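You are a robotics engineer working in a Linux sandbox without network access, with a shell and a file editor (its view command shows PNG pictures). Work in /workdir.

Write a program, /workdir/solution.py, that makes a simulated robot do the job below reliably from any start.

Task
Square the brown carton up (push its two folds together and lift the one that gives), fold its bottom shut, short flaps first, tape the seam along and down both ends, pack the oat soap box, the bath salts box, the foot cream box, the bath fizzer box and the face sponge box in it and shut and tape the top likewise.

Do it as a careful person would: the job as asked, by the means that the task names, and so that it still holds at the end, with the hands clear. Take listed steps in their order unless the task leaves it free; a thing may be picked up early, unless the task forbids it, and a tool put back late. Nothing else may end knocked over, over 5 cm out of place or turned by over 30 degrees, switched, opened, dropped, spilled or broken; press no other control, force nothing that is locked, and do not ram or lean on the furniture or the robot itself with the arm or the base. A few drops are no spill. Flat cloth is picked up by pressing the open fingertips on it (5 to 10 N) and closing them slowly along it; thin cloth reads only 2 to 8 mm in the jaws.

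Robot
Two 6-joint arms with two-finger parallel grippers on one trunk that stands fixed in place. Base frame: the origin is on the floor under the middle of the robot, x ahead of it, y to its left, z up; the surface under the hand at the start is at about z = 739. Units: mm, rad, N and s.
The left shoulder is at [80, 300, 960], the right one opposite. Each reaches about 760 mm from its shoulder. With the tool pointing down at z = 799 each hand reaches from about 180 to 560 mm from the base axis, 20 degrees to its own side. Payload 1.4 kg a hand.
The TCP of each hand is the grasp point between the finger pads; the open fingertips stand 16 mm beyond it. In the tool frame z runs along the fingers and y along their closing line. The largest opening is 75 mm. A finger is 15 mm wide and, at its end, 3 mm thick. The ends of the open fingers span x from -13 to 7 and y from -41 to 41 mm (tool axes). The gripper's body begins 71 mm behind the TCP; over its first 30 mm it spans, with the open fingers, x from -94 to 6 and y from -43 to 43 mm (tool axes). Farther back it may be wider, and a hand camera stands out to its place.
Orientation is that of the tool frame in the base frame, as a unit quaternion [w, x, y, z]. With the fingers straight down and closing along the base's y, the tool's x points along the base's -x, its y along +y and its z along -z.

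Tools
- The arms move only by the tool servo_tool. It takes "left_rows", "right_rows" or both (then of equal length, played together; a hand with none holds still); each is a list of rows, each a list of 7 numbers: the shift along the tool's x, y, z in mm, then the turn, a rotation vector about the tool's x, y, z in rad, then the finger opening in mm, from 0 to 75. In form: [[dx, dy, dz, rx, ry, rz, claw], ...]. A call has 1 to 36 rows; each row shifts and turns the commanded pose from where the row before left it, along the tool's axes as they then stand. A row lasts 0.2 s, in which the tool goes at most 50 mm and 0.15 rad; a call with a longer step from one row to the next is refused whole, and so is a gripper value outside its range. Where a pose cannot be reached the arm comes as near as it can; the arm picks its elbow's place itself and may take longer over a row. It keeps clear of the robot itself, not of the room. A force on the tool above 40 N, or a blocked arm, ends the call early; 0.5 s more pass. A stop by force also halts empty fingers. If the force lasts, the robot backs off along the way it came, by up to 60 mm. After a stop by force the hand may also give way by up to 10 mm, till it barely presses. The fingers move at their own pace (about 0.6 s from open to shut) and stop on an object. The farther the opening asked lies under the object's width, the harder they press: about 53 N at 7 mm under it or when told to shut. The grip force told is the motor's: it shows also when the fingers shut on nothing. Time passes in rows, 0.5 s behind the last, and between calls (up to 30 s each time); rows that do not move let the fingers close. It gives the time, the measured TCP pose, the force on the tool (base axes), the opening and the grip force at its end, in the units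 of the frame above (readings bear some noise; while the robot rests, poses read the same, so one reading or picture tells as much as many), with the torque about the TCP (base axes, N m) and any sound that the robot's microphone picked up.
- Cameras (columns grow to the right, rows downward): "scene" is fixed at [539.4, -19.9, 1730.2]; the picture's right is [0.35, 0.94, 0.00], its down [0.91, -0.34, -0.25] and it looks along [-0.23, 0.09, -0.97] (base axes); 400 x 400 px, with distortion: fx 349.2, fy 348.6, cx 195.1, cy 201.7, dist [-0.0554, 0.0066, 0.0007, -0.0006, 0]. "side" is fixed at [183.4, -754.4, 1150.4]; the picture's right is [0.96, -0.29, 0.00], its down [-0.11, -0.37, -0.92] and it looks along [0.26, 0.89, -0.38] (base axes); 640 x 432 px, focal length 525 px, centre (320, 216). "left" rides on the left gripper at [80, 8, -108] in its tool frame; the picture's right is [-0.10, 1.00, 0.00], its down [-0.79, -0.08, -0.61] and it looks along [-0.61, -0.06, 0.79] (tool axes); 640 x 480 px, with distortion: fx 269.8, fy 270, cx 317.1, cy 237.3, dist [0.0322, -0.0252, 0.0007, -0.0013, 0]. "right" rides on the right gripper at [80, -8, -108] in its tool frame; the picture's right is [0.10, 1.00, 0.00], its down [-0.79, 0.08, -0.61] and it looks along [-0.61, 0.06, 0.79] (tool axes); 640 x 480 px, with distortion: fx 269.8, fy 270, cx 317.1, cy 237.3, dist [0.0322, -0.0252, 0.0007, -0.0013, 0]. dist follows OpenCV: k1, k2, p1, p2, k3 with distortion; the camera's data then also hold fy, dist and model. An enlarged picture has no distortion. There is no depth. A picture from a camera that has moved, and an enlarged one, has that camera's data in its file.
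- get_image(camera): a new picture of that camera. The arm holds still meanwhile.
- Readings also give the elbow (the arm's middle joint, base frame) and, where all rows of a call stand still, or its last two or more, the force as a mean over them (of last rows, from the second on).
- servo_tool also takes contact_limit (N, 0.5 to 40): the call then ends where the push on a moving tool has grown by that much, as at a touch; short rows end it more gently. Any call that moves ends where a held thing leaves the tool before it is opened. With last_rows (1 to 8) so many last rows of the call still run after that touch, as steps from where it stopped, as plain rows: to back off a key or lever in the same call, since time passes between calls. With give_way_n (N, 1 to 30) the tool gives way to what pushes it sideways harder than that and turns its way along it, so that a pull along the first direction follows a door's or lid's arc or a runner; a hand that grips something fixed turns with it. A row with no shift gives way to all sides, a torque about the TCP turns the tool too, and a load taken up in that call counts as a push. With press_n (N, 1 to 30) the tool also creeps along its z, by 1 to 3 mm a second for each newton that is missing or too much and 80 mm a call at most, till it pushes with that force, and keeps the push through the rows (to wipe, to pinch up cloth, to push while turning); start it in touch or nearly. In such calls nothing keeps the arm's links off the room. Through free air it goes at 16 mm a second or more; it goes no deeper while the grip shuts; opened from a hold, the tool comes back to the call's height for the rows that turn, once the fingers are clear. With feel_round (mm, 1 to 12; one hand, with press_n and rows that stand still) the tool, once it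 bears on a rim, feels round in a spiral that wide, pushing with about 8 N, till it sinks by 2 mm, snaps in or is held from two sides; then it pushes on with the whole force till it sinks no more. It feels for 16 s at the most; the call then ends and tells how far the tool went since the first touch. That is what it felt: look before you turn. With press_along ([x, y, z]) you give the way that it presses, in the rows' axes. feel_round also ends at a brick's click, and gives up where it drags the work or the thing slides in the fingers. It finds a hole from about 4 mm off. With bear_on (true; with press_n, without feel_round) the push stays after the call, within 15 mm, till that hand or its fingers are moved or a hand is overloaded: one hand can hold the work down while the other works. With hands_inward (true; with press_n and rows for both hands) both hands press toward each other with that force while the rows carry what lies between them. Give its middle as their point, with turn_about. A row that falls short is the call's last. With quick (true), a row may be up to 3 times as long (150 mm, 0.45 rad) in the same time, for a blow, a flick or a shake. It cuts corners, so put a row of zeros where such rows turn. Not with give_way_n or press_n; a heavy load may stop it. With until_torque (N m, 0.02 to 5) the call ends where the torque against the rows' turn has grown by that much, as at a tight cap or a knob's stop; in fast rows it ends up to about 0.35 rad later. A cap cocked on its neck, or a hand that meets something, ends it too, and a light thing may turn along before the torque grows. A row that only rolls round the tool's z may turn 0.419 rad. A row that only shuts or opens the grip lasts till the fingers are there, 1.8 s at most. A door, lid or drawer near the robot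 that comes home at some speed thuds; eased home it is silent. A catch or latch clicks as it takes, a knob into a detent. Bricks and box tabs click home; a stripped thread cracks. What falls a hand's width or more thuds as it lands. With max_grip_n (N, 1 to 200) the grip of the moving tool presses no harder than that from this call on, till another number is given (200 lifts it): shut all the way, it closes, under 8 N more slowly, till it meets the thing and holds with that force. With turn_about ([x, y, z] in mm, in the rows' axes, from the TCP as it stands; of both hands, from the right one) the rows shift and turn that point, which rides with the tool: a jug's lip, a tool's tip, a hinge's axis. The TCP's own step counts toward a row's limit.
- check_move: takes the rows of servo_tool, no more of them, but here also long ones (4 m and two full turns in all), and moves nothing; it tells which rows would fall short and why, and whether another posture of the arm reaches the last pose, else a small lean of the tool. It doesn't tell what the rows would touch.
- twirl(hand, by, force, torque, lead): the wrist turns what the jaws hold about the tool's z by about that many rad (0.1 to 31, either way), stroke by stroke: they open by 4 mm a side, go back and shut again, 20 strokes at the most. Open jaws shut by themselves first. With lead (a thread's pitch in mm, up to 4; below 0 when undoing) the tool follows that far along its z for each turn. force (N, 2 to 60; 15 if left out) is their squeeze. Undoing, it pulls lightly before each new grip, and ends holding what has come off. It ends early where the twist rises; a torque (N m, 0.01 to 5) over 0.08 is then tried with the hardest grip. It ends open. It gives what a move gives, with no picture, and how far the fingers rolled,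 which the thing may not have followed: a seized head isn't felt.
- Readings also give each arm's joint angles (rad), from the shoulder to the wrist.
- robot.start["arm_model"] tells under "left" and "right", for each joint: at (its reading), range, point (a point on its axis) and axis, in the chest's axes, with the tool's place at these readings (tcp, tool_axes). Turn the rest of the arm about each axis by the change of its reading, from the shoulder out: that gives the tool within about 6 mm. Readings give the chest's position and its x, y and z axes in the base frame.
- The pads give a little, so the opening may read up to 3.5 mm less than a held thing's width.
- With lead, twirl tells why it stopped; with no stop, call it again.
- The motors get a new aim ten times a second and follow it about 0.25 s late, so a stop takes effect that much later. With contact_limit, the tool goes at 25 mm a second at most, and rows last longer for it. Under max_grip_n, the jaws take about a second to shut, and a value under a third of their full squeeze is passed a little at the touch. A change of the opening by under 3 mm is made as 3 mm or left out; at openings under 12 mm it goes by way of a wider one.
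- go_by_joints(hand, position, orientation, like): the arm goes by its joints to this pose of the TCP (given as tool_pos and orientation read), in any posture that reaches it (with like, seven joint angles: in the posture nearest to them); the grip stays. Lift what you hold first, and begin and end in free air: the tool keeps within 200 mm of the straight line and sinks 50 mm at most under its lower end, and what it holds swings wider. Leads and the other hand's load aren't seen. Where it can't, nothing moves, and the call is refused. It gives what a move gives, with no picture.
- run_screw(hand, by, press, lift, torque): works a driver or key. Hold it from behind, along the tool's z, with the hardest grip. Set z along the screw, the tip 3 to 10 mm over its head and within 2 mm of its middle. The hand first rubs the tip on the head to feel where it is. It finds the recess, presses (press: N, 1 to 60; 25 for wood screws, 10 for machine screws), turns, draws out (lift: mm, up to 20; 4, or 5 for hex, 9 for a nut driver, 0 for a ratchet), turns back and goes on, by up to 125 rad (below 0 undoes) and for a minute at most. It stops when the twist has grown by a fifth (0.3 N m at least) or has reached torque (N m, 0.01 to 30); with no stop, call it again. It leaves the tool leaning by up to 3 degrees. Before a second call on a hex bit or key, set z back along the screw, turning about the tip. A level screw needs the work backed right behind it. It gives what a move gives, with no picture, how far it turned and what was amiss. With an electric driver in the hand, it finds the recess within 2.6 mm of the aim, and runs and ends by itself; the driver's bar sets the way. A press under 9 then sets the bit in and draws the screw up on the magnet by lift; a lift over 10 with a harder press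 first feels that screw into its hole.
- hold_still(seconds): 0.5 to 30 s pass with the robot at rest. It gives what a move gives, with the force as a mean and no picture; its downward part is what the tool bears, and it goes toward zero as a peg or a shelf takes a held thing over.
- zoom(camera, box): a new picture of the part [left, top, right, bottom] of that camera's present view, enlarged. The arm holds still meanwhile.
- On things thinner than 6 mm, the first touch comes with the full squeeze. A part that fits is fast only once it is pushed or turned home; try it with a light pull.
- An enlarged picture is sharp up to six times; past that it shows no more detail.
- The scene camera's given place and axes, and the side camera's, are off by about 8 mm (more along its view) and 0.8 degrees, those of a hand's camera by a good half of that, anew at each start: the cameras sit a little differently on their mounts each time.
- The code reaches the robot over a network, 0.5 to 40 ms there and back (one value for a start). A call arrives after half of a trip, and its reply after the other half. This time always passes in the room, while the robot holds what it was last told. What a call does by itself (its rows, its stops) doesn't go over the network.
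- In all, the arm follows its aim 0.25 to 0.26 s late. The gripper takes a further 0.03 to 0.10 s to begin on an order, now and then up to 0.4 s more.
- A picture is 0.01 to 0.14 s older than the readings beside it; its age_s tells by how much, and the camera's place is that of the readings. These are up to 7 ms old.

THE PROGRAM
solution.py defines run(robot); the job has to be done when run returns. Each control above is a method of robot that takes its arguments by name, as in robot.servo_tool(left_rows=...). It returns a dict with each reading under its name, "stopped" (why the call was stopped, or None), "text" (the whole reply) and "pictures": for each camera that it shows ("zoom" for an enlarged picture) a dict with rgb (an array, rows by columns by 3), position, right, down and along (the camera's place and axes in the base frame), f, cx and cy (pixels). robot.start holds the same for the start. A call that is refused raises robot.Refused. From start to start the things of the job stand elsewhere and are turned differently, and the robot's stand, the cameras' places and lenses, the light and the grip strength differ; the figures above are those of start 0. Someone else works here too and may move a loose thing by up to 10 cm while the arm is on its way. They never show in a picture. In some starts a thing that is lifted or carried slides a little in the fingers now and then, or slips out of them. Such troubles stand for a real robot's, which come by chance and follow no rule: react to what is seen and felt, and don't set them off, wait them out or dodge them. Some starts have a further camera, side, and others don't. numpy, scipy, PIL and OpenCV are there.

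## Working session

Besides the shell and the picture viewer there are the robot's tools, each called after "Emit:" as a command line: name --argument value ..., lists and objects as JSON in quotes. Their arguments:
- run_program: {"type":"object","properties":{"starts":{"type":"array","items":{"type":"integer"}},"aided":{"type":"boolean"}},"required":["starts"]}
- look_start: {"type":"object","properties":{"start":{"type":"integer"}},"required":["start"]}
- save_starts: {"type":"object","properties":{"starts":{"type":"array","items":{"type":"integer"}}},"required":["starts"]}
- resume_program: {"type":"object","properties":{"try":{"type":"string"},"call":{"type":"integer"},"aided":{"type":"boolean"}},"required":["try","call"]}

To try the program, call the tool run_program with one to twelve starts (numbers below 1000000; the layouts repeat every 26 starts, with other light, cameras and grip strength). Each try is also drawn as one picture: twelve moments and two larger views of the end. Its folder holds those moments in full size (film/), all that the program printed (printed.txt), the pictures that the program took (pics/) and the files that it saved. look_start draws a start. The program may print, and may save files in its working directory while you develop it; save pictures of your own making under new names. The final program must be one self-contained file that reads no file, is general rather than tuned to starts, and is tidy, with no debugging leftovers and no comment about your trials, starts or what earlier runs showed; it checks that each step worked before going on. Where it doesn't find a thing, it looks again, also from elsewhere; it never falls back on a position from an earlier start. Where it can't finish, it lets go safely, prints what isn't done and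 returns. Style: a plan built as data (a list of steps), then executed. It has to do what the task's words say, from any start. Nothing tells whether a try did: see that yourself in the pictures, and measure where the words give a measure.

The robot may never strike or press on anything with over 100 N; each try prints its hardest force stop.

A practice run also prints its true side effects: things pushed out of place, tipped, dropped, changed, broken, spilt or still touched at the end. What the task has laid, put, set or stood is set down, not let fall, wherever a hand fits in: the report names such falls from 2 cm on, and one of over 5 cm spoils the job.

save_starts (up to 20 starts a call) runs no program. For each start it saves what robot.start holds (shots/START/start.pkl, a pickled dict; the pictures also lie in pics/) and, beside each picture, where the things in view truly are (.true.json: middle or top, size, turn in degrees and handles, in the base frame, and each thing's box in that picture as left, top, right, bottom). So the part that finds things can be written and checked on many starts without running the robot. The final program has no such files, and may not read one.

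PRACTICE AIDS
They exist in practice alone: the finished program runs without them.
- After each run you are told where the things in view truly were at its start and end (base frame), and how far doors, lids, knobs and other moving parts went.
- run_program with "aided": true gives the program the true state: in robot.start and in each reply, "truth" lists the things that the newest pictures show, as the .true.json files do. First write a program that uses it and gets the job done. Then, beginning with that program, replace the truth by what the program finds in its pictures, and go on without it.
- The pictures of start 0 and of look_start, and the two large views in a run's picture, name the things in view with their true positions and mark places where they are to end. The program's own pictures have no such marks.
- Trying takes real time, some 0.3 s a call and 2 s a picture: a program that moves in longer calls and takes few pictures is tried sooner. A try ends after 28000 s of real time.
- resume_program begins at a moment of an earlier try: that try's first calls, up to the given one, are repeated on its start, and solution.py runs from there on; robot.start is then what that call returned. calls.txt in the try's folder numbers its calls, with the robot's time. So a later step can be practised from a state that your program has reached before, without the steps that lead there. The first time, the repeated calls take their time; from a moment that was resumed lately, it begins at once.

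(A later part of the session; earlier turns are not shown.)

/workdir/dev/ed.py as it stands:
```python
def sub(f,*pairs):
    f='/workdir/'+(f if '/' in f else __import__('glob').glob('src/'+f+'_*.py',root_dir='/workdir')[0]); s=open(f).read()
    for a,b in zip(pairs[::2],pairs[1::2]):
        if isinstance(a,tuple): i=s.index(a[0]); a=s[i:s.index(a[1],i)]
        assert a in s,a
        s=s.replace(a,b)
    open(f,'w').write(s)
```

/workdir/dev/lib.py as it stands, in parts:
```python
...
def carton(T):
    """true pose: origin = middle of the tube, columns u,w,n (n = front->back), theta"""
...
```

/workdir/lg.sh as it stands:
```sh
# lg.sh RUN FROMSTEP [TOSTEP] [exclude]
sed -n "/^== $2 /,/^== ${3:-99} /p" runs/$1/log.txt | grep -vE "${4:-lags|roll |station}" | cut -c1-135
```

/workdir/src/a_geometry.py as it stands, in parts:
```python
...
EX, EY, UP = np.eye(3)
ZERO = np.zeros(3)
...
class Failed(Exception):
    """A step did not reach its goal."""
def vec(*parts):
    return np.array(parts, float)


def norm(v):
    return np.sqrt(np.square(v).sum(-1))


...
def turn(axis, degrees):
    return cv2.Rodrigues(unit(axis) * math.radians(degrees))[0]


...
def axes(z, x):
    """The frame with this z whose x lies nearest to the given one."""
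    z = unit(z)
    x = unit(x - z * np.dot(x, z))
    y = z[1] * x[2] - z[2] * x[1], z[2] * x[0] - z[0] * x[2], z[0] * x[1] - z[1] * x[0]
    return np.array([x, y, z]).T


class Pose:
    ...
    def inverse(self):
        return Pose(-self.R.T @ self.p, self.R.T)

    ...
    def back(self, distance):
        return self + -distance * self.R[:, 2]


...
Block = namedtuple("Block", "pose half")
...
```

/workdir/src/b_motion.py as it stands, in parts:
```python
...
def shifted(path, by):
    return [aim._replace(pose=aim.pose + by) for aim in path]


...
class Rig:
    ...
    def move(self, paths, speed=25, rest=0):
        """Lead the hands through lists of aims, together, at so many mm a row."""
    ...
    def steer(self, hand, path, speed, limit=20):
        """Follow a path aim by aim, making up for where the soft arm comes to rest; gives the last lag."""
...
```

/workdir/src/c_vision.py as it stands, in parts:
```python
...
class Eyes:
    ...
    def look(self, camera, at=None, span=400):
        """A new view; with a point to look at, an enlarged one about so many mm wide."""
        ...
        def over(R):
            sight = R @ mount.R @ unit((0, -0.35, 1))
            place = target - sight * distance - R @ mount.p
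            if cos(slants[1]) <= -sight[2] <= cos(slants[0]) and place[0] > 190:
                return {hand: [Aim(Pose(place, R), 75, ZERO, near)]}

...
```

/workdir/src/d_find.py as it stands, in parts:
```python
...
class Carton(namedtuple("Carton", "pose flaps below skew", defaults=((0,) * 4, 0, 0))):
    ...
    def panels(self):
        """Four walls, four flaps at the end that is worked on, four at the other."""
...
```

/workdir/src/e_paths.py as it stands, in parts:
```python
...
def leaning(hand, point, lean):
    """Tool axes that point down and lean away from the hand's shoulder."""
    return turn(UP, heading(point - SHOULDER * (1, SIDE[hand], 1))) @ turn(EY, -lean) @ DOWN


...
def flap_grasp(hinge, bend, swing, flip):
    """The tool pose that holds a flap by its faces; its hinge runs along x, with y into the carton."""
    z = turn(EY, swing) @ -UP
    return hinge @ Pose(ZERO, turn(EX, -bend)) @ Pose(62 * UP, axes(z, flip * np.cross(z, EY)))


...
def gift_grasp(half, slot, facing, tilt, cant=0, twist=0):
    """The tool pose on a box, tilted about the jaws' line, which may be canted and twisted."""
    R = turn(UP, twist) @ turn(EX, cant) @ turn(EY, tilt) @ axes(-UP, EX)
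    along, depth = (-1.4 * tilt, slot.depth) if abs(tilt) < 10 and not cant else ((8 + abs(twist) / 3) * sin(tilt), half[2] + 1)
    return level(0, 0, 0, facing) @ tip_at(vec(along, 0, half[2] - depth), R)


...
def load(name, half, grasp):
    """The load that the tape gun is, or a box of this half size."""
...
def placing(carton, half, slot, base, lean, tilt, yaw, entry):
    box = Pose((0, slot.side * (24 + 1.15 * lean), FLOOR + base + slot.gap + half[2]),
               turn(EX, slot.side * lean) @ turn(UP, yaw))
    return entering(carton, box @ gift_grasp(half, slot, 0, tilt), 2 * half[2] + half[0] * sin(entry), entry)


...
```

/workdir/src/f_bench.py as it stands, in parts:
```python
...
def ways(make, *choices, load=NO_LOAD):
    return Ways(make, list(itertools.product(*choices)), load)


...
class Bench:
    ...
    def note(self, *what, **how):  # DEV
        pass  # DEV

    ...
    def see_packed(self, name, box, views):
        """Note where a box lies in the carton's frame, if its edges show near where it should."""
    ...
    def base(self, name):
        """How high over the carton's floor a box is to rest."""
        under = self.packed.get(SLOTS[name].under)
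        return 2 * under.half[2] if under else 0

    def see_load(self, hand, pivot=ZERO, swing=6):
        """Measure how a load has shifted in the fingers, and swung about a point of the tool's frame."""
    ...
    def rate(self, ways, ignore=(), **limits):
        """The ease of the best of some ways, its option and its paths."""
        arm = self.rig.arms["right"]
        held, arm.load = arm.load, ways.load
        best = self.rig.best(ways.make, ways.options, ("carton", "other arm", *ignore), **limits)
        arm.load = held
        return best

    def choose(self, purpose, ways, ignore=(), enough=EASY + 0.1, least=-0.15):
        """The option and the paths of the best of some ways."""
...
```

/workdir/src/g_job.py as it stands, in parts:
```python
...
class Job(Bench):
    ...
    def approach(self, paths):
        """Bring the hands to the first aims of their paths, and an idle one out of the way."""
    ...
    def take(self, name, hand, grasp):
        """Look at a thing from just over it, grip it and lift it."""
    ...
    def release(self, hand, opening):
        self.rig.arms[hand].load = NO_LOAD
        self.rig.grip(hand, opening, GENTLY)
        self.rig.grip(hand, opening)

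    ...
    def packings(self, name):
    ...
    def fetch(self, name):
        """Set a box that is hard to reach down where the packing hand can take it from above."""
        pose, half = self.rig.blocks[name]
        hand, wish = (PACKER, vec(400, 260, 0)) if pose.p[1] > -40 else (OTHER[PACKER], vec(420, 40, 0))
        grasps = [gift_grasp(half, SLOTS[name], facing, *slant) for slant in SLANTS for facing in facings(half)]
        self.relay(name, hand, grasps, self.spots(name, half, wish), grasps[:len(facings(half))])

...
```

Emit:
run_program --starts '[16,1,3,5]'

```text
start 16: the program ran to its end; ended at 303 s after 214 calls; force stops 0; side effects: parcel soap broken; parcel salts broken; parcel fizzer broken; parcel sponge broken; picture: runs/095_start16/film.png
truly, at the start (base frame, mm): oat soap box middle [508.0, 223.0, 766.0], turned 65.0 degrees; brown carton inside top [417.0, 18.0, 821.0], turned -101.0 degrees; bath salts box middle [426.0, 260.0, 769.0], turned 70.0 degrees; foot cream box middle [505.0, 332.0, 766.0], turned -21.0 degrees; bath fizzer box middle [579.0, 387.0, 770.0], turned -27.0 degrees; face sponge box middle [495.0, 421.0, 765.0], turned -18.0 degrees; brown carton back bottom flap middle [344.0, -120.0, 754.0], turned to 0.0 degrees (shut 90.0, open 0.0); brown carton right bottom flap middle [341.0, -155.0, 747.0], turned to -0.0 degrees (shut 90.0, open 0.0); brown carton front bottom flap middle [373.0, 27.0, 744.0], turned to 0.0 degrees (shut 90.0, open 0.0); brown carton left bottom flap middle [384.0, 61.0, 751.0], turned to 0.0 degrees (shut 90.0, open 0.0); brown carton back wall middle [432.0, -137.0, 754.0], turned to 178.0 degrees (shut 90.0, open 0.0); brown carton right wall middle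 [425.0, -172.0, 747.0], turned to 2.0 degrees (shut 90.0, open 0.0); brown carton left wall middle [467.0, 44.0, 751.0], turned to 2.0 degrees (shut 90.0, open 0.0); brown carton back top flap middle [519.0, -154.0, 754.0], turned to 0.0 degrees (shut 90.0, open 0.0); gift tray middle [500.0, 319.0, 749.0], turned -23.0 degrees; brown carton front top flap middle [548.0, -7.0, 744.0], turned to 0.0 degrees (shut 90.0, open 0.0)
truly, at the end (base frame, mm): brown carton middle [461.0, 10.0, 744.0], turned -101.0 degrees; oat soap box middle [506.0, 223.0, 766.0], turned 65.0 degrees; brown carton inside top [417.0, 18.0, 821.0], turned -101.0 degrees; bath salts box middle [425.0, 261.0, 769.0], turned 70.0 degrees; foot cream box middle [530.0, 345.0, 766.0], turned -20.0 degrees; bath fizzer box middle [578.0, 386.0, 770.0], turned -27.0 degrees; face sponge box middle [497.0, 421.0, 765.0], turned -18.0 degrees; gift tray middle [500.0, 319.0, 749.0], turned -23.0 degrees; brown carton right bottom flap middle [341.0, -155.0, 747.0], turned to -0.0 degrees (shut 90.0, open 0.0); brown carton back bottom flap middle [344.0, -120.0, 754.0], turned to 0.0 degrees (shut 90.0, open 0.0); red tape gun middle [423.0, -377.0, 779.0], turned -5.0 degrees; tape tray middle [423.0, -376.0, 749.0], turned -97.0 degrees; brown carton right wall middle [425.0, -172.0, 747.0], turned to 2.0 degrees (shut 90.0, open 0.0); brown carton back wall middle [432.0, -137.0, 754.0], turned to 178.0 degrees (shut 90.0, open 0.0); brown carton left bottom flap middle [384.0, 61.0, 751.0], turned to 0.0 degrees (shut 90.0, open 0.0); brown carton left wall middle [467.0, 44.0, 751.0], turned to 2.0 degrees (shut 90.0, open 0.0)
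truly, parts that move: brown carton back bottom flap turns from 90 (shut) to 0 (open) degrees: 0 at the start, 0 to 0 on the way, 0 at the end; brown carton right bottom flap turns from 90 (shut) to 0 (open) degrees: -0 at the start, -0 to -0 on the way, -0 at the end; brown carton front bottom flap turns from 90 (shut) to 0 (open) degrees: 0 at the start, 0 to 0 on the way, 0 at the end; brown carton left bottom flap turns from 90 (shut) to 0 (open) degrees: 0 at the start, 0 to 0 on the way, 0 at the end; brown carton back wall turns from 90 (shut) to 0 (open) degrees: 178 at the start, 178 to 178 on the way, 178 at the end; brown carton right wall turns from 90 (shut) to 0 (open) degrees: 2 at the start, 2 to 2 on the way, 2 at the end; brown carton left wall turns from 90 (shut) to 0 (open) degrees: 2 at the start, 2 to 2 on the way, 2 at the end; brown carton back top flap turns from 90 (shut) to 0 (open) degrees: 0 at the start, 0 to 0 on the way, 0 at the end
/workdir/dev/lib.py:117: RuntimeWarning: Mean of empty slice.
  P=np.array(P);Q=np.array(Q); R=Rot.align_vectors(np.r_[Q-Q.mean(0),np.array(U)*100],np.r_[P-P.mean(0),np.array(V)*100])[0].as_matrix()
  ret = ret.dtype.type(ret / rcount)
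soap 48:38/44.6 CRACK; salts 48:39/43.2 CRACK; fizzer 48:39/42.9 CRACK; sponge 31:27/39.7 CRACK

start 1: the program ran to its end; ended at 295 s after 218 calls; force stops 0; side effects: parcel salts broken; parcel cream broken; parcel fizzer broken; parcel sponge broken; picture: runs/095_start1/film.png
truly, at the start (base frame, mm): brown carton middle [496.0, -67.0, 732.0], turned -114.0 degrees; oat soap box middle [653.0, 165.0, 753.0], turned 71.0 degrees; brown carton inside top [456.0, -48.0, 808.0], turned -114.0 degrees; bath salts box middle [568.0, 193.0, 756.0], turned 76.0 degrees; foot cream box middle [640.0, 273.0, 753.0], turned -15.0 degrees; bath fizzer box middle [707.0, 336.0, 757.0], turned -21.0 degrees; face sponge box middle [621.0, 360.0, 752.0], turned -12.0 degrees; brown carton back bottom flap middle [354.0, -167.0, 741.0], turned to 0.0 degrees (shut 90.0, open 0.0); brown carton right bottom flap middle [343.0, -201.0, 734.0], turned to -0.0 degrees (shut 90.0, open 0.0); brown carton front bottom flap middle [415.0, -30.0, 732.0], turned to 0.0 degrees (shut 90.0, open 0.0); brown carton back wall middle [435.0, -203.0, 741.0], turned to 178.0 degrees (shut 90.0, open 0.0); brown carton left bottom flap middle [433.0, 0.0, 738.0], turned to 0.0 degrees (shut 90.0, open 0.0); brown carton right wall middle [421.0, -236.0, 734.0], turned to 2.0 degrees (shut 90.0, open 0.0); brown carton left wall middle [511.0, -35.0, 738.0], turned to 2.0 degrees (shut 90.0, open 0.0); brown carton back top flap middle [516.0, -240.0, 741.0], turned to 0.0 degrees (shut 90.0, open 0.0); brown carton right top flap middle [498.0, -270.0, 734.0], turned to -0.0 degrees (shut 90.0, open 0.0)
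truly, at the end (base frame, mm): brown carton middle [496.0, -67.0, 732.0], turned -114.0 degrees; oat soap box middle [653.0, 165.0, 753.0], turned 71.0 degrees; brown carton inside top [456.0, -48.0, 808.0], turned -114.0 degrees; bath salts box middle [563.0, 191.0, 756.0], turned 77.0 degrees; foot cream box middle [637.0, 275.0, 753.0], turned -16.0 degrees; bath fizzer box middle [709.0, 333.0, 757.0], turned -22.0 degrees; face sponge box middle [620.0, 360.0, 752.0], turned -12.0 degrees; gift tray middle [635.0, 259.0, 736.0], turned -17.0 degrees; brown carton right bottom flap middle [343.0, -201.0, 734.0], turned to -0.0 degrees (shut 90.0, open 0.0); brown carton back bottom flap middle [354.0, -167.0, 741.0], turned to 0.0 degrees (shut 90.0, open 0.0); brown carton right wall middle [421.0, -236.0, 734.0], turned to 2.0 degrees (shut 90.0, open 0.0); brown carton back wall middle [435.0, -203.0, 741.0], turned to 178.0 degrees (shut 90.0, open 0.0); red tape gun middle [401.0, -459.0, 766.0], turned -13.0 degrees; tape tray middle [401.0, -458.0, 736.0], turned -105.0 degrees; brown carton right top flap middle [498.0, -270.0, 734.0], turned to -0.0 degrees (shut 90.0, open 0.0); brown carton back top flap middle [516.0, -240.0, 741.0], turned to 0.0 degrees (shut 90.0, open 0.0)
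truly, parts that move: brown carton back bottom flap turns from 90 (shut) to 0 (open) degrees: 0 at the start, 0 to 0 on the way, 0 at the end; brown carton right bottom flap turns from 90 (shut) to 0 (open) degrees: -0 at the start, -0 to -0 on the way, -0 at the end; brown carton front bottom flap turns from 90 (shut) to 0 (open) degrees: 0 at the start, 0 to 0 on the way, 0 at the end; brown carton back wall turns from 90 (shut) to 0 (open) degrees: 178 at the start, 178 to 178 on the way, 178 at the end; brown carton left bottom flap turns from 90 (shut) to 0 (open) degrees: 0 at the start, 0 to 0 on the way, 0 at the end; brown carton right wall turns from 90 (shut) to 0 (open) degrees: 2 at the start, 2 to 2 on the way, 2 at the end; brown carton left wall turns from 90 (shut) to 0 (open) degrees: 2 at the start, 2 to 2 on the way, 2 at the end; brown carton back top flap turns from 90 (shut) to 0 (open) degrees: 0 at the start, 0 to 0 on the way, 0 at the end
/workdir/dev/lib.py:117: RuntimeWarning: Mean of empty slice.
  P=np.array(P);Q=np.array(Q); R=Rot.align_vectors(np.r_[Q-Q.mean(0),np.array(U)*100],np.r_[P-P.mean(0),np.array(V)*100])[0].as_matrix()
  ret = ret.dtype.type(ret / rcount)
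salts 200:48/44.7 CRACK; cream 48:36/30.6 CRACK; fizzer 48:39/44.1 CRACK; sponge 48:40/39.3 CRACK

start 3: the program ran to its end; ended at 320 s after 232 calls; force stops 0; side effects: parcel soap broken; parcel sponge broken; picture: runs/095_start3/film.png
truly, at the start (base frame, mm): brown carton middle [472.0, -103.0, 747.0], turned -79.0 degrees; oat soap box middle [436.0, 275.0, 768.0], turned -94.0 degrees; brown carton inside top [428.0, -111.0, 824.0], turned -79.0 degrees; bath salts box middle [526.0, 271.0, 771.0], turned -89.0 degrees; foot cream box middle [478.0, 175.0, 768.0], turned -180.0 degrees; bath fizzer box middle [429.0, 97.0, 772.0], turned 174.0 degrees; face sponge box middle [519.0, 96.0, 767.0], turned -177.0 degrees; brown carton left bottom flap middle [382.0, -84.0, 753.0], turned to 0.0 degrees (shut 90.0, open 0.0); brown carton front bottom flap middle [384.0, -119.0, 747.0], turned to 0.0 degrees (shut 90.0, open 0.0); brown carton left wall middle [465.0, -68.0, 753.0], turned to 2.0 degrees (shut 90.0, open 0.0); gift tray middle [478.0, 189.0, 752.0], turned 178.0 degrees; brown carton back bottom flap middle [412.0, -267.0, 756.0], turned to 0.0 degrees (shut 90.0, open 0.0); brown carton left top flap middle [549.0, -53.0, 753.0], turned to 0.0 degrees (shut 90.0, open 0.0); brown carton front top flap middle [559.0, -86.0, 747.0], turned to 0.0 degrees (shut 90.0, open 0.0); brown carton back wall middle [499.0, -250.0, 756.0], turned to 178.0 degrees (shut 90.0, open 0.0); brown carton right bottom flap middle [423.0, -300.0, 750.0], turned to -0.0 degrees (shut 90.0, open 0.0)
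truly, at the end (base frame, mm): brown carton middle [472.0, -103.0, 747.0], turned -79.0 degrees; oat soap box middle [433.0, 277.0, 768.0], turned -94.0 degrees; brown carton inside top [428.0, -111.0, 824.0], turned -79.0 degrees; bath salts box middle [525.0, 269.0, 771.0], turned -88.0 degrees; foot cream box middle [475.0, 176.0, 768.0], turned -180.0 degrees; bath fizzer box middle [430.0, 94.0, 772.0], turned 173.0 degrees; face sponge box middle [522.0, 96.0, 767.0], turned -177.0 degrees; gift tray middle [478.0, 189.0, 752.0], turned 178.0 degrees; brown carton left top flap middle [549.0, -53.0, 753.0], turned to 0.0 degrees (shut 90.0, open 0.0); brown carton left wall middle [465.0, -68.0, 753.0], turned to 2.0 degrees (shut 90.0, open 0.0); brown carton front top flap middle [559.0, -86.0, 747.0], turned to 0.0 degrees (shut 90.0, open 0.0); brown carton left bottom flap middle [382.0, -84.0, 753.0], turned to 0.0 degrees (shut 90.0, open 0.0); brown carton front bottom flap middle [384.0, -119.0, 747.0], turned to 0.0 degrees (shut 90.0, open 0.0); brown carton back bottom flap middle [412.0, -267.0, 756.0], turned to 0.0 degrees (shut 90.0, open 0.0); brown carton back top flap middle [587.0, -234.0, 756.0], turned to 0.0 degrees (shut 90.0, open 0.0); brown carton right bottom flap middle [423.0, -300.0, 750.0], turned to -0.0 degrees (shut 90.0, open 0.0)
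truly, parts that move: brown carton left bottom flap turns from 90 (shut) to 0 (open) degrees: 0 at the start, 0 to 0 on the way, 0 at the end; brown carton front bottom flap turns from 90 (shut) to 0 (open) degrees: 0 at the start, 0 to 0 on the way, 0 at the end; brown carton left wall turns from 90 (shut) to 0 (open) degrees: 2 at the start, 2 to 2 on the way, 2 at the end; brown carton back bottom flap turns from 90 (shut) to 0 (open) degrees: 0 at the start, 0 to 0 on the way, 0 at the end; brown carton left top flap turns from 90 (shut) to 0 (open) degrees: 0 at the start, 0 to 0 on the way, 0 at the end; brown carton front top flap turns from 90 (shut) to 0 (open) degrees: 0 at the start, 0 to 0 on the way, 0 at the end; brown carton back wall turns from 90 (shut) to 0 (open) degrees: 178 at the start, 178 to 178 on the way, 178 at the end; brown carton right bottom flap turns from 90 (shut) to 0 (open) degrees: -0 at the start, -0 to -0 on the way, -0 at the end
/workdir/dev/lib.py:117: RuntimeWarning: Mean of empty slice.
  P=np.array(P);Q=np.array(Q); R=Rot.align_vectors(np.r_[Q-Q.mean(0),np.array(U)*100],np.r_[P-P.mean(0),np.array(V)*100])[0].as_matrix()
  ret = ret.dtype.type(ret / rcount)
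soap 200:49/45.3 CRACK; salts 200:49/47.4; fizzer 200:48/47.1; sponge 200:49/48.9 CRACK

start 5: the program ran to its end; ended at 340 s after 254 calls; force stops 0; side effects: parcel cream broken; parcel sponge broken; picture: runs/095_start5/film.png
truly, at the start (base frame, mm): brown carton middle [472.0, 63.0, 737.0], turned -86.0 degrees; oat soap box middle [619.0, 340.0, 758.0], turned 129.0 degrees; brown carton inside top [428.0, 60.0, 813.0], turned -86.0 degrees; bath salts box middle [550.0, 282.0, 761.0], turned 134.0 degrees; foot cream box middle [520.0, 385.0, 758.0], turned 43.0 degrees; bath fizzer box middle [502.0, 476.0, 762.0], turned 37.0 degrees; face sponge box middle [436.0, 415.0, 757.0], turned 46.0 degrees; brown carton front bottom flap middle [383.0, 56.0, 737.0], turned to 0.0 degrees (shut 90.0, open 0.0); brown carton left bottom flap middle [385.0, 92.0, 743.0], turned to 0.0 degrees (shut 90.0, open 0.0); brown carton back bottom flap middle [394.0, -93.0, 746.0], turned to 0.0 degrees (shut 90.0, open 0.0); brown carton right bottom flap middle [401.0, -128.0, 739.0], turned to -0.0 degrees (shut 90.0, open 0.0); brown carton left wall middle [469.0, 98.0, 743.0], turned to 2.0 degrees (shut 90.0, open 0.0); brown carton back wall middle [483.0, -87.0, 746.0], turned to 178.0 degrees (shut 90.0, open 0.0); gift tray middle [529.0, 374.0, 741.0], turned 41.0 degrees; brown carton right wall middle [486.0, -122.0, 739.0], turned to 2.0 degrees (shut 90.0, open 0.0); brown carton left top flap middle [554.0, 104.0, 743.0], turned to 0.0 degrees (shut 90.0, open 0.0)
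truly, at the end (base frame, mm): brown carton middle [472.0, 63.0, 737.0], turned -86.0 degrees; oat soap box middle [619.0, 340.0, 758.0], turned 125.0 degrees; brown carton inside top [428.0, 60.0, 813.0], turned -86.0 degrees; bath salts box middle [546.0, 283.0, 761.0], turned 134.0 degrees; foot cream box middle [519.0, 384.0, 758.0], turned 43.0 degrees; bath fizzer box middle [503.0, 475.0, 762.0], turned 37.0 degrees; face sponge box middle [435.0, 416.0, 757.0], turned 47.0 degrees; gift tray middle [529.0, 374.0, 741.0], turned 41.0 degrees; brown carton left wall middle [469.0, 98.0, 743.0], turned to 2.0 degrees (shut 90.0, open 0.0); brown carton left bottom flap middle [385.0, 92.0, 743.0], turned to 0.0 degrees (shut 90.0, open 0.0); brown carton left top flap middle [554.0, 104.0, 743.0], turned to 0.0 degrees (shut 90.0, open 0.0); brown carton front bottom flap middle [383.0, 56.0, 737.0], turned to 0.0 degrees (shut 90.0, open 0.0); brown carton right bottom flap middle [401.0, -128.0, 739.0], turned to -0.0 degrees (shut 90.0, open 0.0); brown carton front top flap middle [561.0, 69.0, 737.0], turned to 0.0 degrees (shut 90.0, open 0.0); brown carton back bottom flap middle [394.0, -93.0, 746.0], turned to 0.0 degrees (shut 90.0, open 0.0); brown carton right wall middle [486.0, -122.0, 739.0], turned to 2.0 degrees (shut 90.0, open 0.0)
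truly, parts that move: brown carton front bottom flap turns from 90 (shut) to 0 (open) degrees: 0 at the start, 0 to 0 on the way, 0 at the end; brown carton left bottom flap turns from 90 (shut) to 0 (open) degrees: 0 at the start, 0 to 0 on the way, 0 at the end; brown carton back bottom flap turns from 90 (shut) to 0 (open) degrees: 0 at the start, 0 to 0 on the way, 0 at the end; brown carton right bottom flap turns from 90 (shut) to 0 (open) degrees: -0 at the start, -0 to -0 on the way, -0 at the end; brown carton left wall turns from 90 (shut) to 0 (open) degrees: 2 at the start, 2 to 2 on the way, 2 at the end; brown carton back wall turns from 90 (shut) to 0 (open) degrees: 178 at the start, 178 to 178 on the way, 178 at the end; brown carton right wall turns from 90 (shut) to 0 (open) degrees: 2 at the start, 2 to 2 on the way, 2 at the end; brown carton left top flap turns from 90 (shut) to 0 (open) degrees: 0 at the start, 0 to 0 on the way, 0 at the end
/workdir/dev/lib.py:117: RuntimeWarning: Mean of empty slice.
  P=np.array(P);Q=np.array(Q); R=Rot.align_vectors(np.r_[Q-Q.mean(0),np.array(U)*100],np.r_[P-P.mean(0),np.array(V)*100])[0].as_matrix()
  ret = ret.dtype.type(ret / rcount)
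soap 200:48/49.4; salts 200:47/47.3; cream 42:35/29.9 CRACK; fizzer 200:44/46.3; sponge 48:39/39.5 CRACK
```

```bash
cd /workdir; for s in 16 1 3 5; do grep -E "grip |load|^F|12:" runs/095_start$s/log.txt | cut -c1-75 | paste -s -d'|' | sed 's/  */ /g' | cut -c1-900; echo; done
```

```text
 grip ([-1. 0. -1.] 50.7 11.8) | load (0.6 -0.2 0.2 -0.1) |oat soap box 12:12/50.7 16:11/50.7 18:16/50.4 20:18/50.2 22:18/50.2 24:22/4| load (0.7 0.5 0.6 0) | grip ([-1. 0. -1.] 49.4 9) | load (-2.5 -0.3 0 0.1) |bath salts box 12:9/49.4 16:16/49.1 18:16/49.1 20:17/49.0 22:17/49.0 24:23/| load (-0.1 0.1 0.9 2.9) | grip ([ -3. -1. -16.] 0 7.9) |F the fingers have missed the foot cream box| grip ([-1. -0. -1.] 49.8 13.8) | load (-0.7 0.3 -0.3 0) |bath fizzer box 12:13/49.8 16:14/49.8 18:17/49.6 20:16/49.6 22:18/49.4 24:2| load (0.1 -0.2 0.6 -0.4) | grip ([ 0. -0. -2.] 43.8 13.4) | load (-1.6 -0 -0.7 0) |face sponge box 12:13/43.8 16:13/43.8 18:16/43.5 20:16/43.5 22:18/43.5 24:2| load (0.1 -0.2 1.3 1.2) 

F the arms have no room for x| grip ([-1. 1. -0.] 50.7 10.2) | load (-1.8 -0.6 -0.2 0) |bath salts box 12:11/50.7 16:11/50.7 18:16/50.4 20:16/50.4 22:18/50.4 24:22| load (0.1 0.4 0.9 1.4) | grip ([ 0. -0. -0.] 34.8 13) | load (0.7 0.4 -0.5 0.2) |foot cream box 12:14/34.8 16:14/34.8 18:17/34.8 20:17/34.8 22:18/34.5 24:22| load (-0.2 0.1 1.1 -0.7) | grip ([ 1. -0. -0.] 49.2 14.3) | load (4 -0 0.3 0.5) |bath fizzer box 12:14/49.2 16:15/49.2 18:14/49.2 20:17/48.9 22:18/48.9 24:2| load (-4.4 0 0.7 4.2) | grip ([ 1. 1. -0.] 43.8 13.2) | load (0.1 0.2 -0.6 0.2) |face sponge box 12:13/43.8 16:13/43.8 18:16/43.8 20:16/43.8 22:17/43.8 24:2| load (-0.2 -0.1 1.1 0.5) 

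 grip ([-1. 1. -0.] 51.6 8.2) | load (-1.1 0.1 0.1 0.1) |oat soap box 12:8/51.6 16:14/51.0 18:14/51.0 20:15/51.0 22:21/50.7 24:21/50| load (-1.3 -0.1 0.9 1.5) | grip ([-1. 1. -1.] 49.8 7.1) | load (1.8 -0.3 -0.3 1.1) |bath salts box 12:7/49.8 16:15/49.2 18:15/49.2 20:16/49.2 22:21/49.2 24:22/| load (-0.6 -0.2 0.4 0.9) | grip ([-0. -0. -2.] 35.1 12.6) | load (-0.4 0.1 0.1 0.4) |F the foot cream box has slipped from the fingers| grip ([ 1. -1. -0.] 49.5 12.4) | load (0.6 -0.4 0.5 -0.1) |bath fizzer box 12:13/49.5 16:14/49.5 18:16/49.2 20:16/49.2 22:22/48.9 24:2| load (-0.1 -0.1 1 0.6) | grip ([ 1. 0. -1.] 54.3 8) | load (0.2 0.1 -0.9 -0.1) |face sponge box 12:7/54.3 16:14/53.7 18:14/53.7 20:16/53.7 22:21/53.4 24:20| load (-1.1 -0.1 1.2 0.5) 

 grip ([-0. 0. -0.] 54.3 11.2) | load (0.9 0 0.1 -0) |oat soap box 12:11/54.3 16:11/54.3 18:14/54.1 20:16/54.1 22:20/53.8 24:20/5| load (-1.7 0.1 -0.2 -0.4) | grip ([-1. 1. -1.] 49.4 14.8) | load (0.1 -0.3 -0.4 0.7) |bath salts box 12:15/49.4 16:15/49.4 18:14/49.4 20:16/49.1 22:21/48.9 24:21| load (-0.5 -0.2 1.1 -0.3) | grip ([-1. 1. -1.] 35.1 12) | load (-1.5 -0.1 -0.3 0.1) |foot cream box 12:12/35.1 16:12/35.1 18:15/34.8 20:17/34.8 22:20/34.6 24:20| load (-0.1 0.6 0.8 -0.8) | grip ([-0. -0. -1.] 49.4 12.9) | load (-0.9 0 -0 -0.1) |bath fizzer box 12:12/49.4 16:13/49.4 18:16/49.1 20:16/49.1 22:21/48.9 24:2| load (-1 0 0.7 0.7) | grip ([-0. 1. -1.] 44.2 12) | load (-1.1 0.2 -0.8 -0.1) |face sponge box 12:11/44.2 16:12/44.2 18:15/43.9 20:16/43.9 22:21/43.7 24:2| load (-0.5 0.1 1.1 0.6) 
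```

```bash
cd /workdir; mkdir -p old/src093; cp src/*.py old/src093/; sed -n '/^def hand_balls/,/^def arm_balls/p' src/a_geometry.py; grep -n "GIFTS = " -A4 src/d_find.py; cat dev/dstep.py dev/st.py dev/dry3.py; sh lg.sh 093_start32 10 11 | head -30
```

```text
def hand_balls(hand, grip):
    """Balls (x, y, z, radius) that fill the gripper, from its tips on, and its camera."""
    finger = [(0, 14, 2), (0, 6, 3), (-3, -4, 4), (-2, -15, 5), (-14, -15, 5), (-2, -30, 7),
              (-18, -30, 7), (-30, -32, 6), (-3, -46, 9), (-25, -46, 9), (-48, -48, 8),
              (-5, -62, 11), (-30, -62, 11), (-55, -62, 10), (-80, -63, 9)]
    balls = [(x, s * (grip / 2 + r), z, r) for x, z, r in finger for s in (-1, 1)]
    balls += [(-44, 0, z, 31) for z in (-100, -125, -150, -175)] + [(-85, 0, -105, 14)]
    balls += [(x, y, -84, 14) for x in (-82, -57, -32, -6) for y in (-30, 0, 30)]
    balls += [(x, SIDE[hand] * x / 10, 0.12 * x - 122, 7) for x in (0, 15, 30, 45, 60)]
    return np.array(balls + [(86, 8 * SIDE[hand], -116, 16)], float)


def arm_balls(hand, q, carried):
5:GIFTS = {"oat soap box": vec(82, 52, 32), "bath salts box": vec(90, 50, 38), "foot cream box": vec(115, 36, 32),
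6-         "bath fizzer box": vec(50, 50, 40), "face sponge box": vec(55, 45, 30)}
7-NEAR, FAR = 48, 160
8-FLUTE = 7.63
9-HUB, HEEL, HANDLE = vec(-105, 60, 26), vec(-148, 45, 0), vec(-230, 33, 0)
"""dstep.py FIRST LAST run run ...: dry run of some steps from saved states"""
import sys; sys.path.insert(0,'/workdir/dev')
from st import *
for r in sys.argv[3:]:
    print('#####',r); j=state(r,int(sys.argv[1])); j.t0=time.time()
    try: j.do(int(sys.argv[1]),int(sys.argv[2]),tries=1)
    except Stop: pass
import sys,os; os.environ['DRY']='1'; sys.path.insert(0,'/workdir/dev')
from dry3 import *
def state(run,k=-1):
    """a dry job from a saved state of a run"""
    key,b,T=records('/workdir/runs/%s/state3.pkl'%run)[k]; d=Dry(int(run.split('start')[1])); d.saved=pickle.loads(b); r=d.saved['rig'].reading; j=DryJob(d); j.rig.reading=r; j.T=T; return j
import json
from f3 import draw,crop
def view(j,run,name):
    """a calibrated view of a run's picture (only its own hand is masked)"""
    f='/workdir/runs/%s/pics/%s'%(run,name); d=json.load(open(f+'.json')); d=d.get('camera',d); d['rgb']=tools.rd(f+'.png'); c=name.split('_')[1].replace('zoom','scene'); e=j.eyes
    v=View(c,d,np.array([[0,0,-5000,1.]]))
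    if c in SIDE: q=e.angles(v); v.pose=j.rig.arms[c].pose_at(q)@e.mounts[c]; v.balls=j.rig.arms[c].balls(q,70)[0]
    v.pose=v.pose@e.slips[c]; return v.masked()
"""dry3.py STARTS(comma) step step ...: offline run from a calibrated survey"""
import sys,os; os.environ['DRY']='1'; sys.path[:0]=['/workdir/dev','/workdir','/workdir/src']
from devjob import *
import tools,traceback
import g_job
g_job.bare_spots=lambda *a:0; g_job.bare_spots.contrasts=0
class Refused(Exception): pass
class Dry:
    Refused=Refused
    def __init__(s,n): s.S=s.start=tools.load(n%26); s.t=0; s.saved=None; s.seen=set()
    def rep(s,**k):
        r=dict(s.S,text='clock:',pictures={},clock=s.t,stopped=None); r.update(k)
        for h,a in s.rig.arms.items():
            P=tool_pose(h,a.joints()); q=Rotation.from_matrix(P.R).as_quat(); F=a.aim.force
            r[h+'_tool_pos']=list(P.p); r[h+'_orientation']=[q[3],*q[:3]]; r[h+'_width']=max(a.aim.grip,22 if a.load.weight else 3); r[h+'_force']=list(-F)
        return r
    def servo_tool(s,max_grip_n=None,**k):
        s.t+=.2*max(len(v) for v in k.values())+.5
        for h,a in s.rig.arms.items():
            m=a.solve(a.aim.pose)[1]; B=[k for k,b in [*enumerate(ROBOT_BLOCKS),*s.rig.blocks.items()] if k not in('carton','table','tape gun','handle',*GIFTS) and block_gap(a.balls(a.joints()),b)[0]<3]
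            w=(h,*[f.lineno for f in traceback.extract_stack() if 'g_job' in f.filename])
            if h+'_rows' in k and (m<.01 or B) and w not in s.seen: print('  !',w,'margin %.2f'%m,B); s.seen.add(w)
        if max_grip_n:
            h=list(k)[0][:-5]; a=s.rig.arms[h].aim; B=[b for n,b in s.rig.blocks.items() if n in GIFTS and norm(b.pose.p-a.pose.p)<40]
            if not B and a.grip==0: return s.rep()|{h+'_width':22}
            if B and a.grip==0: return s.rep()|{h+'_width':2*B[0].half[np.abs(a.pose.R[:,1]@B[0].pose.R).argmax()]}
        return s.rep()
    def hold_still(s,seconds): s.t+=seconds; return s.rep()
    def get_image(s,camera): return s.rep(pictures={camera:s.S['pictures'][camera]})
    def zoom(s,camera,box): return s.rep(pictures={'zoom':s.S['pictures'][camera]})
class DryJob(Dev):
    def see_gun(s,views=None): s.mark('tape gun',s.gun)
    def see_gift(s,name,views=None): pass
    def see_load(s,*a): return 0
    def roll(s,*a): return Job.roll(s,*a) or 1
    def see_packed(s,n,box,views=None): s.packed[n]=Block(Pose((0,50*SLOTS[n].side,-25)),GIFTS[n]/2); s.rig.blocks.pop(n,0)
    def see_carton(s,views=None): views or s.eyes.watch(s.carton.pose.p); s.expect(s.carton)
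def world(n):
    f='/workdir/cal/w%d.pkl'%n
    if not os.path.exists(f) and n>12:
        d=pickle.loads(records(sorted(glob.glob('/workdir/runs/*_start%d/state3.pkl'%n))[-1])[1][1]); B=d['rig'].blocks
        V=records(sorted(glob.glob('/workdir/runs/*_start%d/views.pkl'%n))[-1])[0]; B['table']=d['table']=tb=find_table(V[1],d['height']); B['wall']=Block(tb.pose@Pose((0,tb.half[1]+200,0)),vec(1500,200,1500))
        pickle.dump((B,dict(table=tb,height=d['height'],gun=d['gun'],gun_home=d['gun'],gifts={k:B[k].pose for k in GIFTS},flat=d['carton'].flat)),open(f,'wb'))
    if not os.path.exists(f):
        if n<13: V,T,e,z,m=pickle.load(open('/workdir/cal/%d.pkl'%n,'rb'))
        else:
            S=tools.load(n); T=tools.truth(n); z=T['brown carton']['foot_top_z'][0]; rg=Rig(Dry(n)); bl=np.vstack([a.balls(a.joints())[0] for a in rg.arms.values()]); V=[View(c,S['pictures'][c],bl).masked() for c in ('scene','scene','left','right')]
        tb=find_table(V,z); P=lambda k:level(*T[k]['centre'],T[k]['yaw'])
        B={'table':tb,'leaflet':find_leaflet(V[1:4]+V[10:12]+V[18:],tb),'wall':Block(tb.pose@Pose((0,tb.half[1]+200,0)),vec(1500,200,1500))}
        for k in ('gift tray','tape tray'): B[k]=Block(P(k),vec(*T[k]['size'])/2)
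        G=T['red tape gun']; gun=level(*G['handles'][0],G['yaw'])@Pose((233,-33,0))
        pickle.dump((B,dict(table=tb,height=z,gun=gun,gun_home=gun,gifts={k:P(k) for k in GIFTS},flat=P('brown carton')@Pose((75,0,z+7-T['brown carton']['centre'][2])))),open(f,'wb'))
    return pickle.load(open(f,'rb'))
def job(n):
    j=DryJob(Dry(n)); j.rig.blocks,d=world(n); j.__dict__.update(d); j.expect(lying(j.flat,0)); j.see_gun()
    for k in GIFTS: j.rig.blocks[k]=Block(j.gifts[k],GIFTS[k]/2)
    for a in j.rig.arms.values(): a.aim=Aim(a.pose_at(PARKED),75); a.command=a.aim.pose
    return j
if __name__=='__main__':
    for n in map(int,sys.argv[1].split(',')):
        print('#####',n); j=job(n)
        try: j.do(*(list(map(int,sys.argv[2:])) or [1]),tries=1)
        except Stop: pass
def why(rig,paths,ignore=('carton','table')):
    for h,P in paths.items():
        o=[]
        for a in P:
            q,m=rig.arms[h].solve(a.pose); b=rig.arms[h].balls(q,a.grip); lim=np.minimum(q-JOINT_LOW,JOINT_HIGH-q)
            C=[(m-.05,'j%d'%lim.argmin() if lim.min()<=m else 'reach')]+[(block_gap(b[:,6:],k)[0]/25,'near%d'%i) for i,k in enumerate(a.near)]+[(block_gap(b,k)[0]/60,str(n)[:6]) for n,k in [*enumerate(ROBOT_BLOCKS),*rig.blocks.items()] if n not in ignore]
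            o.append('%.2f:%s'%min(C))
        print('   ',h,*o)
== 10 pack the oat soap (902 s, #443)
  relay 0.25 (0.1 469,124/66 [-0.3  0.2 -1. ]) 
   saw oat soap box 442,55 az154 | err -1,-1,1 a0.3
  grip  ([-0.  0. -1.] 52.4 24.1) 
  load  (-1.3 -0 1.1 -0.1) 
  load  (-1.7 -0 0.7 0.6) 
   saw oat soap box 471,123 az66 | err -1,-1,1 a1.0
  packing the oat soap box 0.11 (5 -8 0 180 20) 
   saw oat soap box 471,123 az66 | err -1,-1,1 a0.6
  grip  ([-1.  1.  0.] 49.7 24.9) 
  load  (-0.9 -0.2 0.9 -0) 
  load  (0.5 0 0.4 0.3) 
pack the oat soap box: the left hand has met something on its way
  tips [-10.6  22.9  18.3] [-210.7   24.8  174. ] [632, 579]
#472 L e[ 7 -3 62] F[ 1  1 20] w50 R e[1 2 2] F[0 1 1] w74 c[ 372 -104  796] az60 w89 th91.6 kb90 fb90 kt-1 lt1
  load  (-0.5 -0.1 0.5 0.9) 
   saw oat soap box 474,132 az58 | err -3,1,-13 a-4.5
   saw carton NOTHING 36
   saw carton NOTHING 34
   saw carton NOTHING 31
   saw carton NOTHING 24
   saw carton NOTHING 40
   saw carton NOTHING 36
pack the oat soap box: the carton is not to be seen
  tips [119. 142.  96.] [-212.1   23.7  172.3] [630, 618]
#517 L e[1 0 2] F[0 0 0] w75 R e[2 0 1] F[0 0 0] w74 c[382 -24 864] az55 w10 th91.6 kb90 fb90 lb90 rb90 kt-2 rt-1
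   saw carton NOTHING 37
   saw carton NOTHING 36
   saw carton NOTHING 33
   saw carton NOTHING 22
```

```bash
cd /workdir; grep -n -B4 -A2 "missed" runs/095_start16/log.txt | cut -c1-100; sh lg.sh 093_start36 10 11 | head -14; sh lg.sh 093_start18 14 15 | head -12; grep -c "missed\|met something" runs/09[0-3]*/log.txt | grep -v ":0"
```

```text
24-   saw bath salts box 423,263 az68
25-  x 0.19 (0,0/0) 
26-   saw foot cream box 506,336 az159
27-  grip  ([ -3.  -1. -16.] 0 7.9) 
28:F the fingers have missed the foot cream box
29-  x 0.32 (-11,0/180) 
30-   saw bath fizzer box 581,394 az66
== 10 pack the oat soap (914 s, #455)
  packing the oat soap box 0.24 (5 0 0 0 20) 
   saw oat soap box 367,489 az145 | err 0,0,1 a-1.9
pack the oat soap box: the left hand has met something on its way
  tips [368.3  27.9 -65.6] [-359.   323.4  165.5] [632, 572, 226]
#460 L e[ 4  3 22] F[ 1  0 10] w72 R e[ 1  0 -5] F[1 0 1] w75 c[480 136 788] az-83 w88 th89.5 kb90 fb90 rb90 ft1
   saw carton 482,137 az103 sk-0.5 f3,3,-2,0 q52 | err -3,0,2 a-178.5 sk-0.5 f0,1,0,1
   saw oat soap box NOTHING 
   saw oat soap box 336,484 az147 | err -1,-1,1 a0.7
  packing the oat soap box 0.17 (0 0 0 0 20) 
   saw oat soap box 338,484 az148 | err 1,-1,1 a1.0
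  grip  ([-1.  0. -1.] 50.2 25.4) 
  load  (-1.8 0.2 -0.3 -0.1) 
  load  (-0.3 0.3 0.9 -0.2) 
== 14 pack the bath fizzer (1086 s, #535)
  packing the bath fizzer box 0.21 (5 0 180 180 20) 
   saw bath fizzer box 342,277 az24 | err 0,1,0 a-3.2
  grip  ([-1. -1.  0.] 0 31.3) 
pack the bath fizzer box: the fingers have missed the bath fizzer box
  tips [244.8 187.9 -82.7] [-307.    66.4  178.6] [632, 572, 234]
#543 L e[0 3 0] F[0 0 0] w70 R e[-1 -1  1] F[0 0 0] w74 c[427 -22 795] az67 w89 th88.9 kb90 lb90
   saw carton 426,-22 az68 sk-0.5 f1,1,-1,0 q53 | err -1,1,1 a0.8 sk-1.1 f0,0,0,1
   saw bath fizzer box NOTHING 
   saw bath fizzer box 417,228 az119 | err 0,-1,0 a-0.2
  packing the bath fizzer box 0.21 (5 0 0 180 20) 
   saw bath fizzer box 417,228 az120 | err 0,-1,0 a0.1
runs/091_start19/log.txt:1
runs/091_start23/log.txt:1
runs/093_start18/log.txt:1
runs/093_start19/log.txt:2
runs/093_start32/log.txt:1
runs/093_start36/log.txt:1
```

```bash
cd /workdir; cat dev/ed.py; cat > /tmp/e1.py <<'F'
import sys; sys.path.insert(0,'/workdir/dev')
from ed import sub
sub('e','''def flap_grasp(hinge, bend, swing, flip):
    """The tool pose that holds a flap by its faces; its hinge runs along x, with y into the carton."""
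    z = turn(EY, swing) @ -UP
    return hinge @ Pose(ZERO, turn(EX, -bend)) @ Pose(62 * UP, axes(z, flip * np.cross(z, EY)))
''','''def flap_grasp(hinge, bend, swing, flip, off):
    """The tool pose that holds a flap by its faces, or is off it; its hinge runs along x, with y into the carton."""
    z = turn(EY, swing) @ -UP
    return hinge @ Pose(ZERO, turn(EX, -bend)) @ Pose((62 + off) * UP, axes(z, flip * np.cross(z, EY))).back(off / 3)
''','''    def aim(pose, bend, grip, weight=0):
        return Aim(flap_grasp(pose @ Pose((0, -77, 51)), bend, swing, flip), grip, weight * UP)
''','''    def aim(pose, bend, grip, weight=0, off=0):
        return Aim(flap_grasp(pose @ Pose((0, -77, 51)), bend, swing, flip, off), grip, weight * UP)
''','Aim(aim(last, 0, 0).pose.back(55), 40)]','aim(last, 0, 40, off=40)]',
'flap_grasp(hinge, bend, swing, flip).back(off) + off / 3 * UP,','flap_grasp(hinge, bend, swing, flip, off),',
'aim(start, 50, 36)','aim(start, 50, 34)','aim(28, 40, 36)','aim(28, 40, 34)',
'GENTLY = 28','GENTLY = 16',
('def entering(','def placing('),'''def entering(carton, pose, hang, entry):
    """Down to a tool pose in the carton, with the fingers' thick roots midway between the flaps' edges.

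    Over the flaps the tool leans outward by entry.
    """
    near, roots = [Block(at, half + (2, 3, 0)) for at, half in carton.panels()[:8]], pose.back(62)

    def aim(z, inward, lean):
        at = carton.pose @ (roots + (0, -inward * roots.p[1], z - pose.p[2]))
        leant = Pose(at.p, leaning(PACKER, at.p, lean) @ leaning(PACKER, at.p, 0).T @ at.R).back(-62)
        along = carton.pose.R[:, 0]
        return Aim(leant + along * ((at.back(-62).p - leant.p) @ along), 0, ZERO, near)

    return {PACKER: [aim(BRIM + hang + 22, 0.8, entry), aim(BRIM - 15, 0.8, 0.5 * entry),
                     aim(BRIM - 64, 0.8, 0.1 * entry), aim(pose.p[2] + 28, 0, 0), aim(pose.p[2], 0, 0)]}


''')
sub('g','''        """Look at a thing from just over it, grip it and lift it."""
        rig, moved = self.rig, np.inf
        for _ in range(7):
''','''        """Go down to a thing while it is seen to lie still, grip it and lift it."""
        rig, still = self.rig, 0
        for _ in range(9):
''','''aim.pose) > 30:
                self.approach({hand: [over]})
            if moved < 4:
                break
''','''aim.pose) > 30 + 20 * still:
                self.approach({hand: [over]})
            if still > (name in GIFTS):
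                break
            if still:
                rig.move({hand: down[0]}, 12)
''','''            moved = norm(seen.p - before.p)
''','''            still = still + 1 if norm(seen.p - before.p) < 4 + 2 * still else 0
''',('    def pack(self, name):','    # ------------------------------------------------------------ carrying'),'''    @contextlib.contextmanager
    def reaching_in(self, path):
        """Go to the start of a path into the carton and, whatever happens on it, come back the same way."""
        self.approach({PACKER: path})
        try:
            yield
        finally:
            passed = [aim for aim in path[:0:-1] if aim.pose.p[2] > self.rig.pose(PACKER).p[2]]
            self.rig.move({PACKER: [Aim(aim.pose) for aim in passed + path[:1]]}, 20)

    def pack(self, name):
        rig, hand = self.rig, PACKER
        if self.rate(self.packings(name), rig.blocks, enough=0.05)[0] < 0.05:
            self.fetch(name)
        (_, tilt, facing, *_), paths = self.choose("packing the " + name, self.packings(name), rig.blocks, 0.12)
        over, _, *path = paths[hand]
        grasp = gift_grasp(rig.blocks[name].half, SLOTS[name], facing, tilt)
        self.take(name, hand, grasp)
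        with self.reaching_in(path):
            self.see_load(hand)
            slid = path[-1].pose.R @ (rig.arms[hand].load.centre - grasp.inverse().p)
            rig.steer(hand, shifted(path[:-2], -slid), 14)
            for across in (0, 6, -6):
                down = shifted(path[-2:], across * self.carton.pose.R[:, 1] - slid)
                lag = rig.steer(hand, [down[0], *down], 14, 30)
                self.note("low", option=lag)  # DEV
                if lag[2] > -9:
                    break
            else:
                raise Failed("the %s does not go in" % name)
            self.release(hand, over.grip - 13)
            rig.move({hand: [Aim(aim.pose) for aim in path[-2:0:-1]]}, 14)
            half = np.abs(turn(UP, facing) @ rig.blocks[name].half).round(1)
            place = vec(0, 32 * SLOTS[name].side, FLOOR + self.base(name) + half[2])
            self.see_packed(name, Block(Pose(place), half), [self.eyes.look(hand)])
            self.note("placed", inside=1)  # DEV

    def spread(self):
        """Open the fingers between the two outer boxes, which slides them to the walls."""
        rig, hand = self.rig, PACKER
        across = np.mean([box.pose.p[1] for box in self.packed.values()])
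        _, paths = self.choose("the gap in the carton", ways(functools.partial(spreading, self.carton, across),
                                                             (0, 180), (20, 0)))
        path, middle = paths[hand], self.carton.pose.R @ (0, -1 - across, 0)
        with self.reaching_in(path):
            rig.steer(hand, path[1:], 14)
            rig.move({hand: [Aim(path[-1].pose + t * middle, 39 * t) for t in (0.35, 0.55, 0.75, 0.88, 1)]}, rest=3)
            rig.move({hand: [Aim(aim.pose + middle, 20) for aim in path[:0:-1]]}, 14)
            views = [self.eyes.look(hand)]
            for name, (pose, half) in self.packed.items():
                self.see_packed(name, Block(Pose((pose.p[0], 44 * SLOTS[name].side, pose.p[2])), half), views)
            self.note("spread", inside=1)  # DEV
        if np.ptp([box.pose.p[1] for box in self.packed.values()]) < 93:
            raise Failed("the gap between the boxes is too narrow")

''')
F
python3 /tmp/e1.py; head -20 src/a_geometry.py; grep -n "def back" -A3 src/a_geometry.py
```

```text
def sub(f,*pairs):
    f='/workdir/'+(f if '/' in f else __import__('glob').glob('src/'+f+'_*.py',root_dir='/workdir')[0]); s=open(f).read()
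    for a,b in zip(pairs[::2],pairs[1::2]):
        if isinstance(a,tuple): i=s.index(a[0]); a=s[i:s.index(a[1],i)]
        assert a in s,a
        s=s.replace(a,b)
    open(f,'w').write(s)
import functools
import itertools
import math
import re
from collections import namedtuple

import cv2
import numpy as np
from scipy import ndimage, optimize
from scipy.spatial.transform import Rotation

# ---------------------------------------------------------------- geometry

EX, EY, UP = np.eye(3)
ZERO = np.zeros(3)
SIDE = {"left": 1, "right": -1}
OTHER = {"left": "right", "right": "left"}


class Failed(Exception):
88:    def back(self, distance):
89-        return self + -distance * self.R[:, 2]
90-
91-
```

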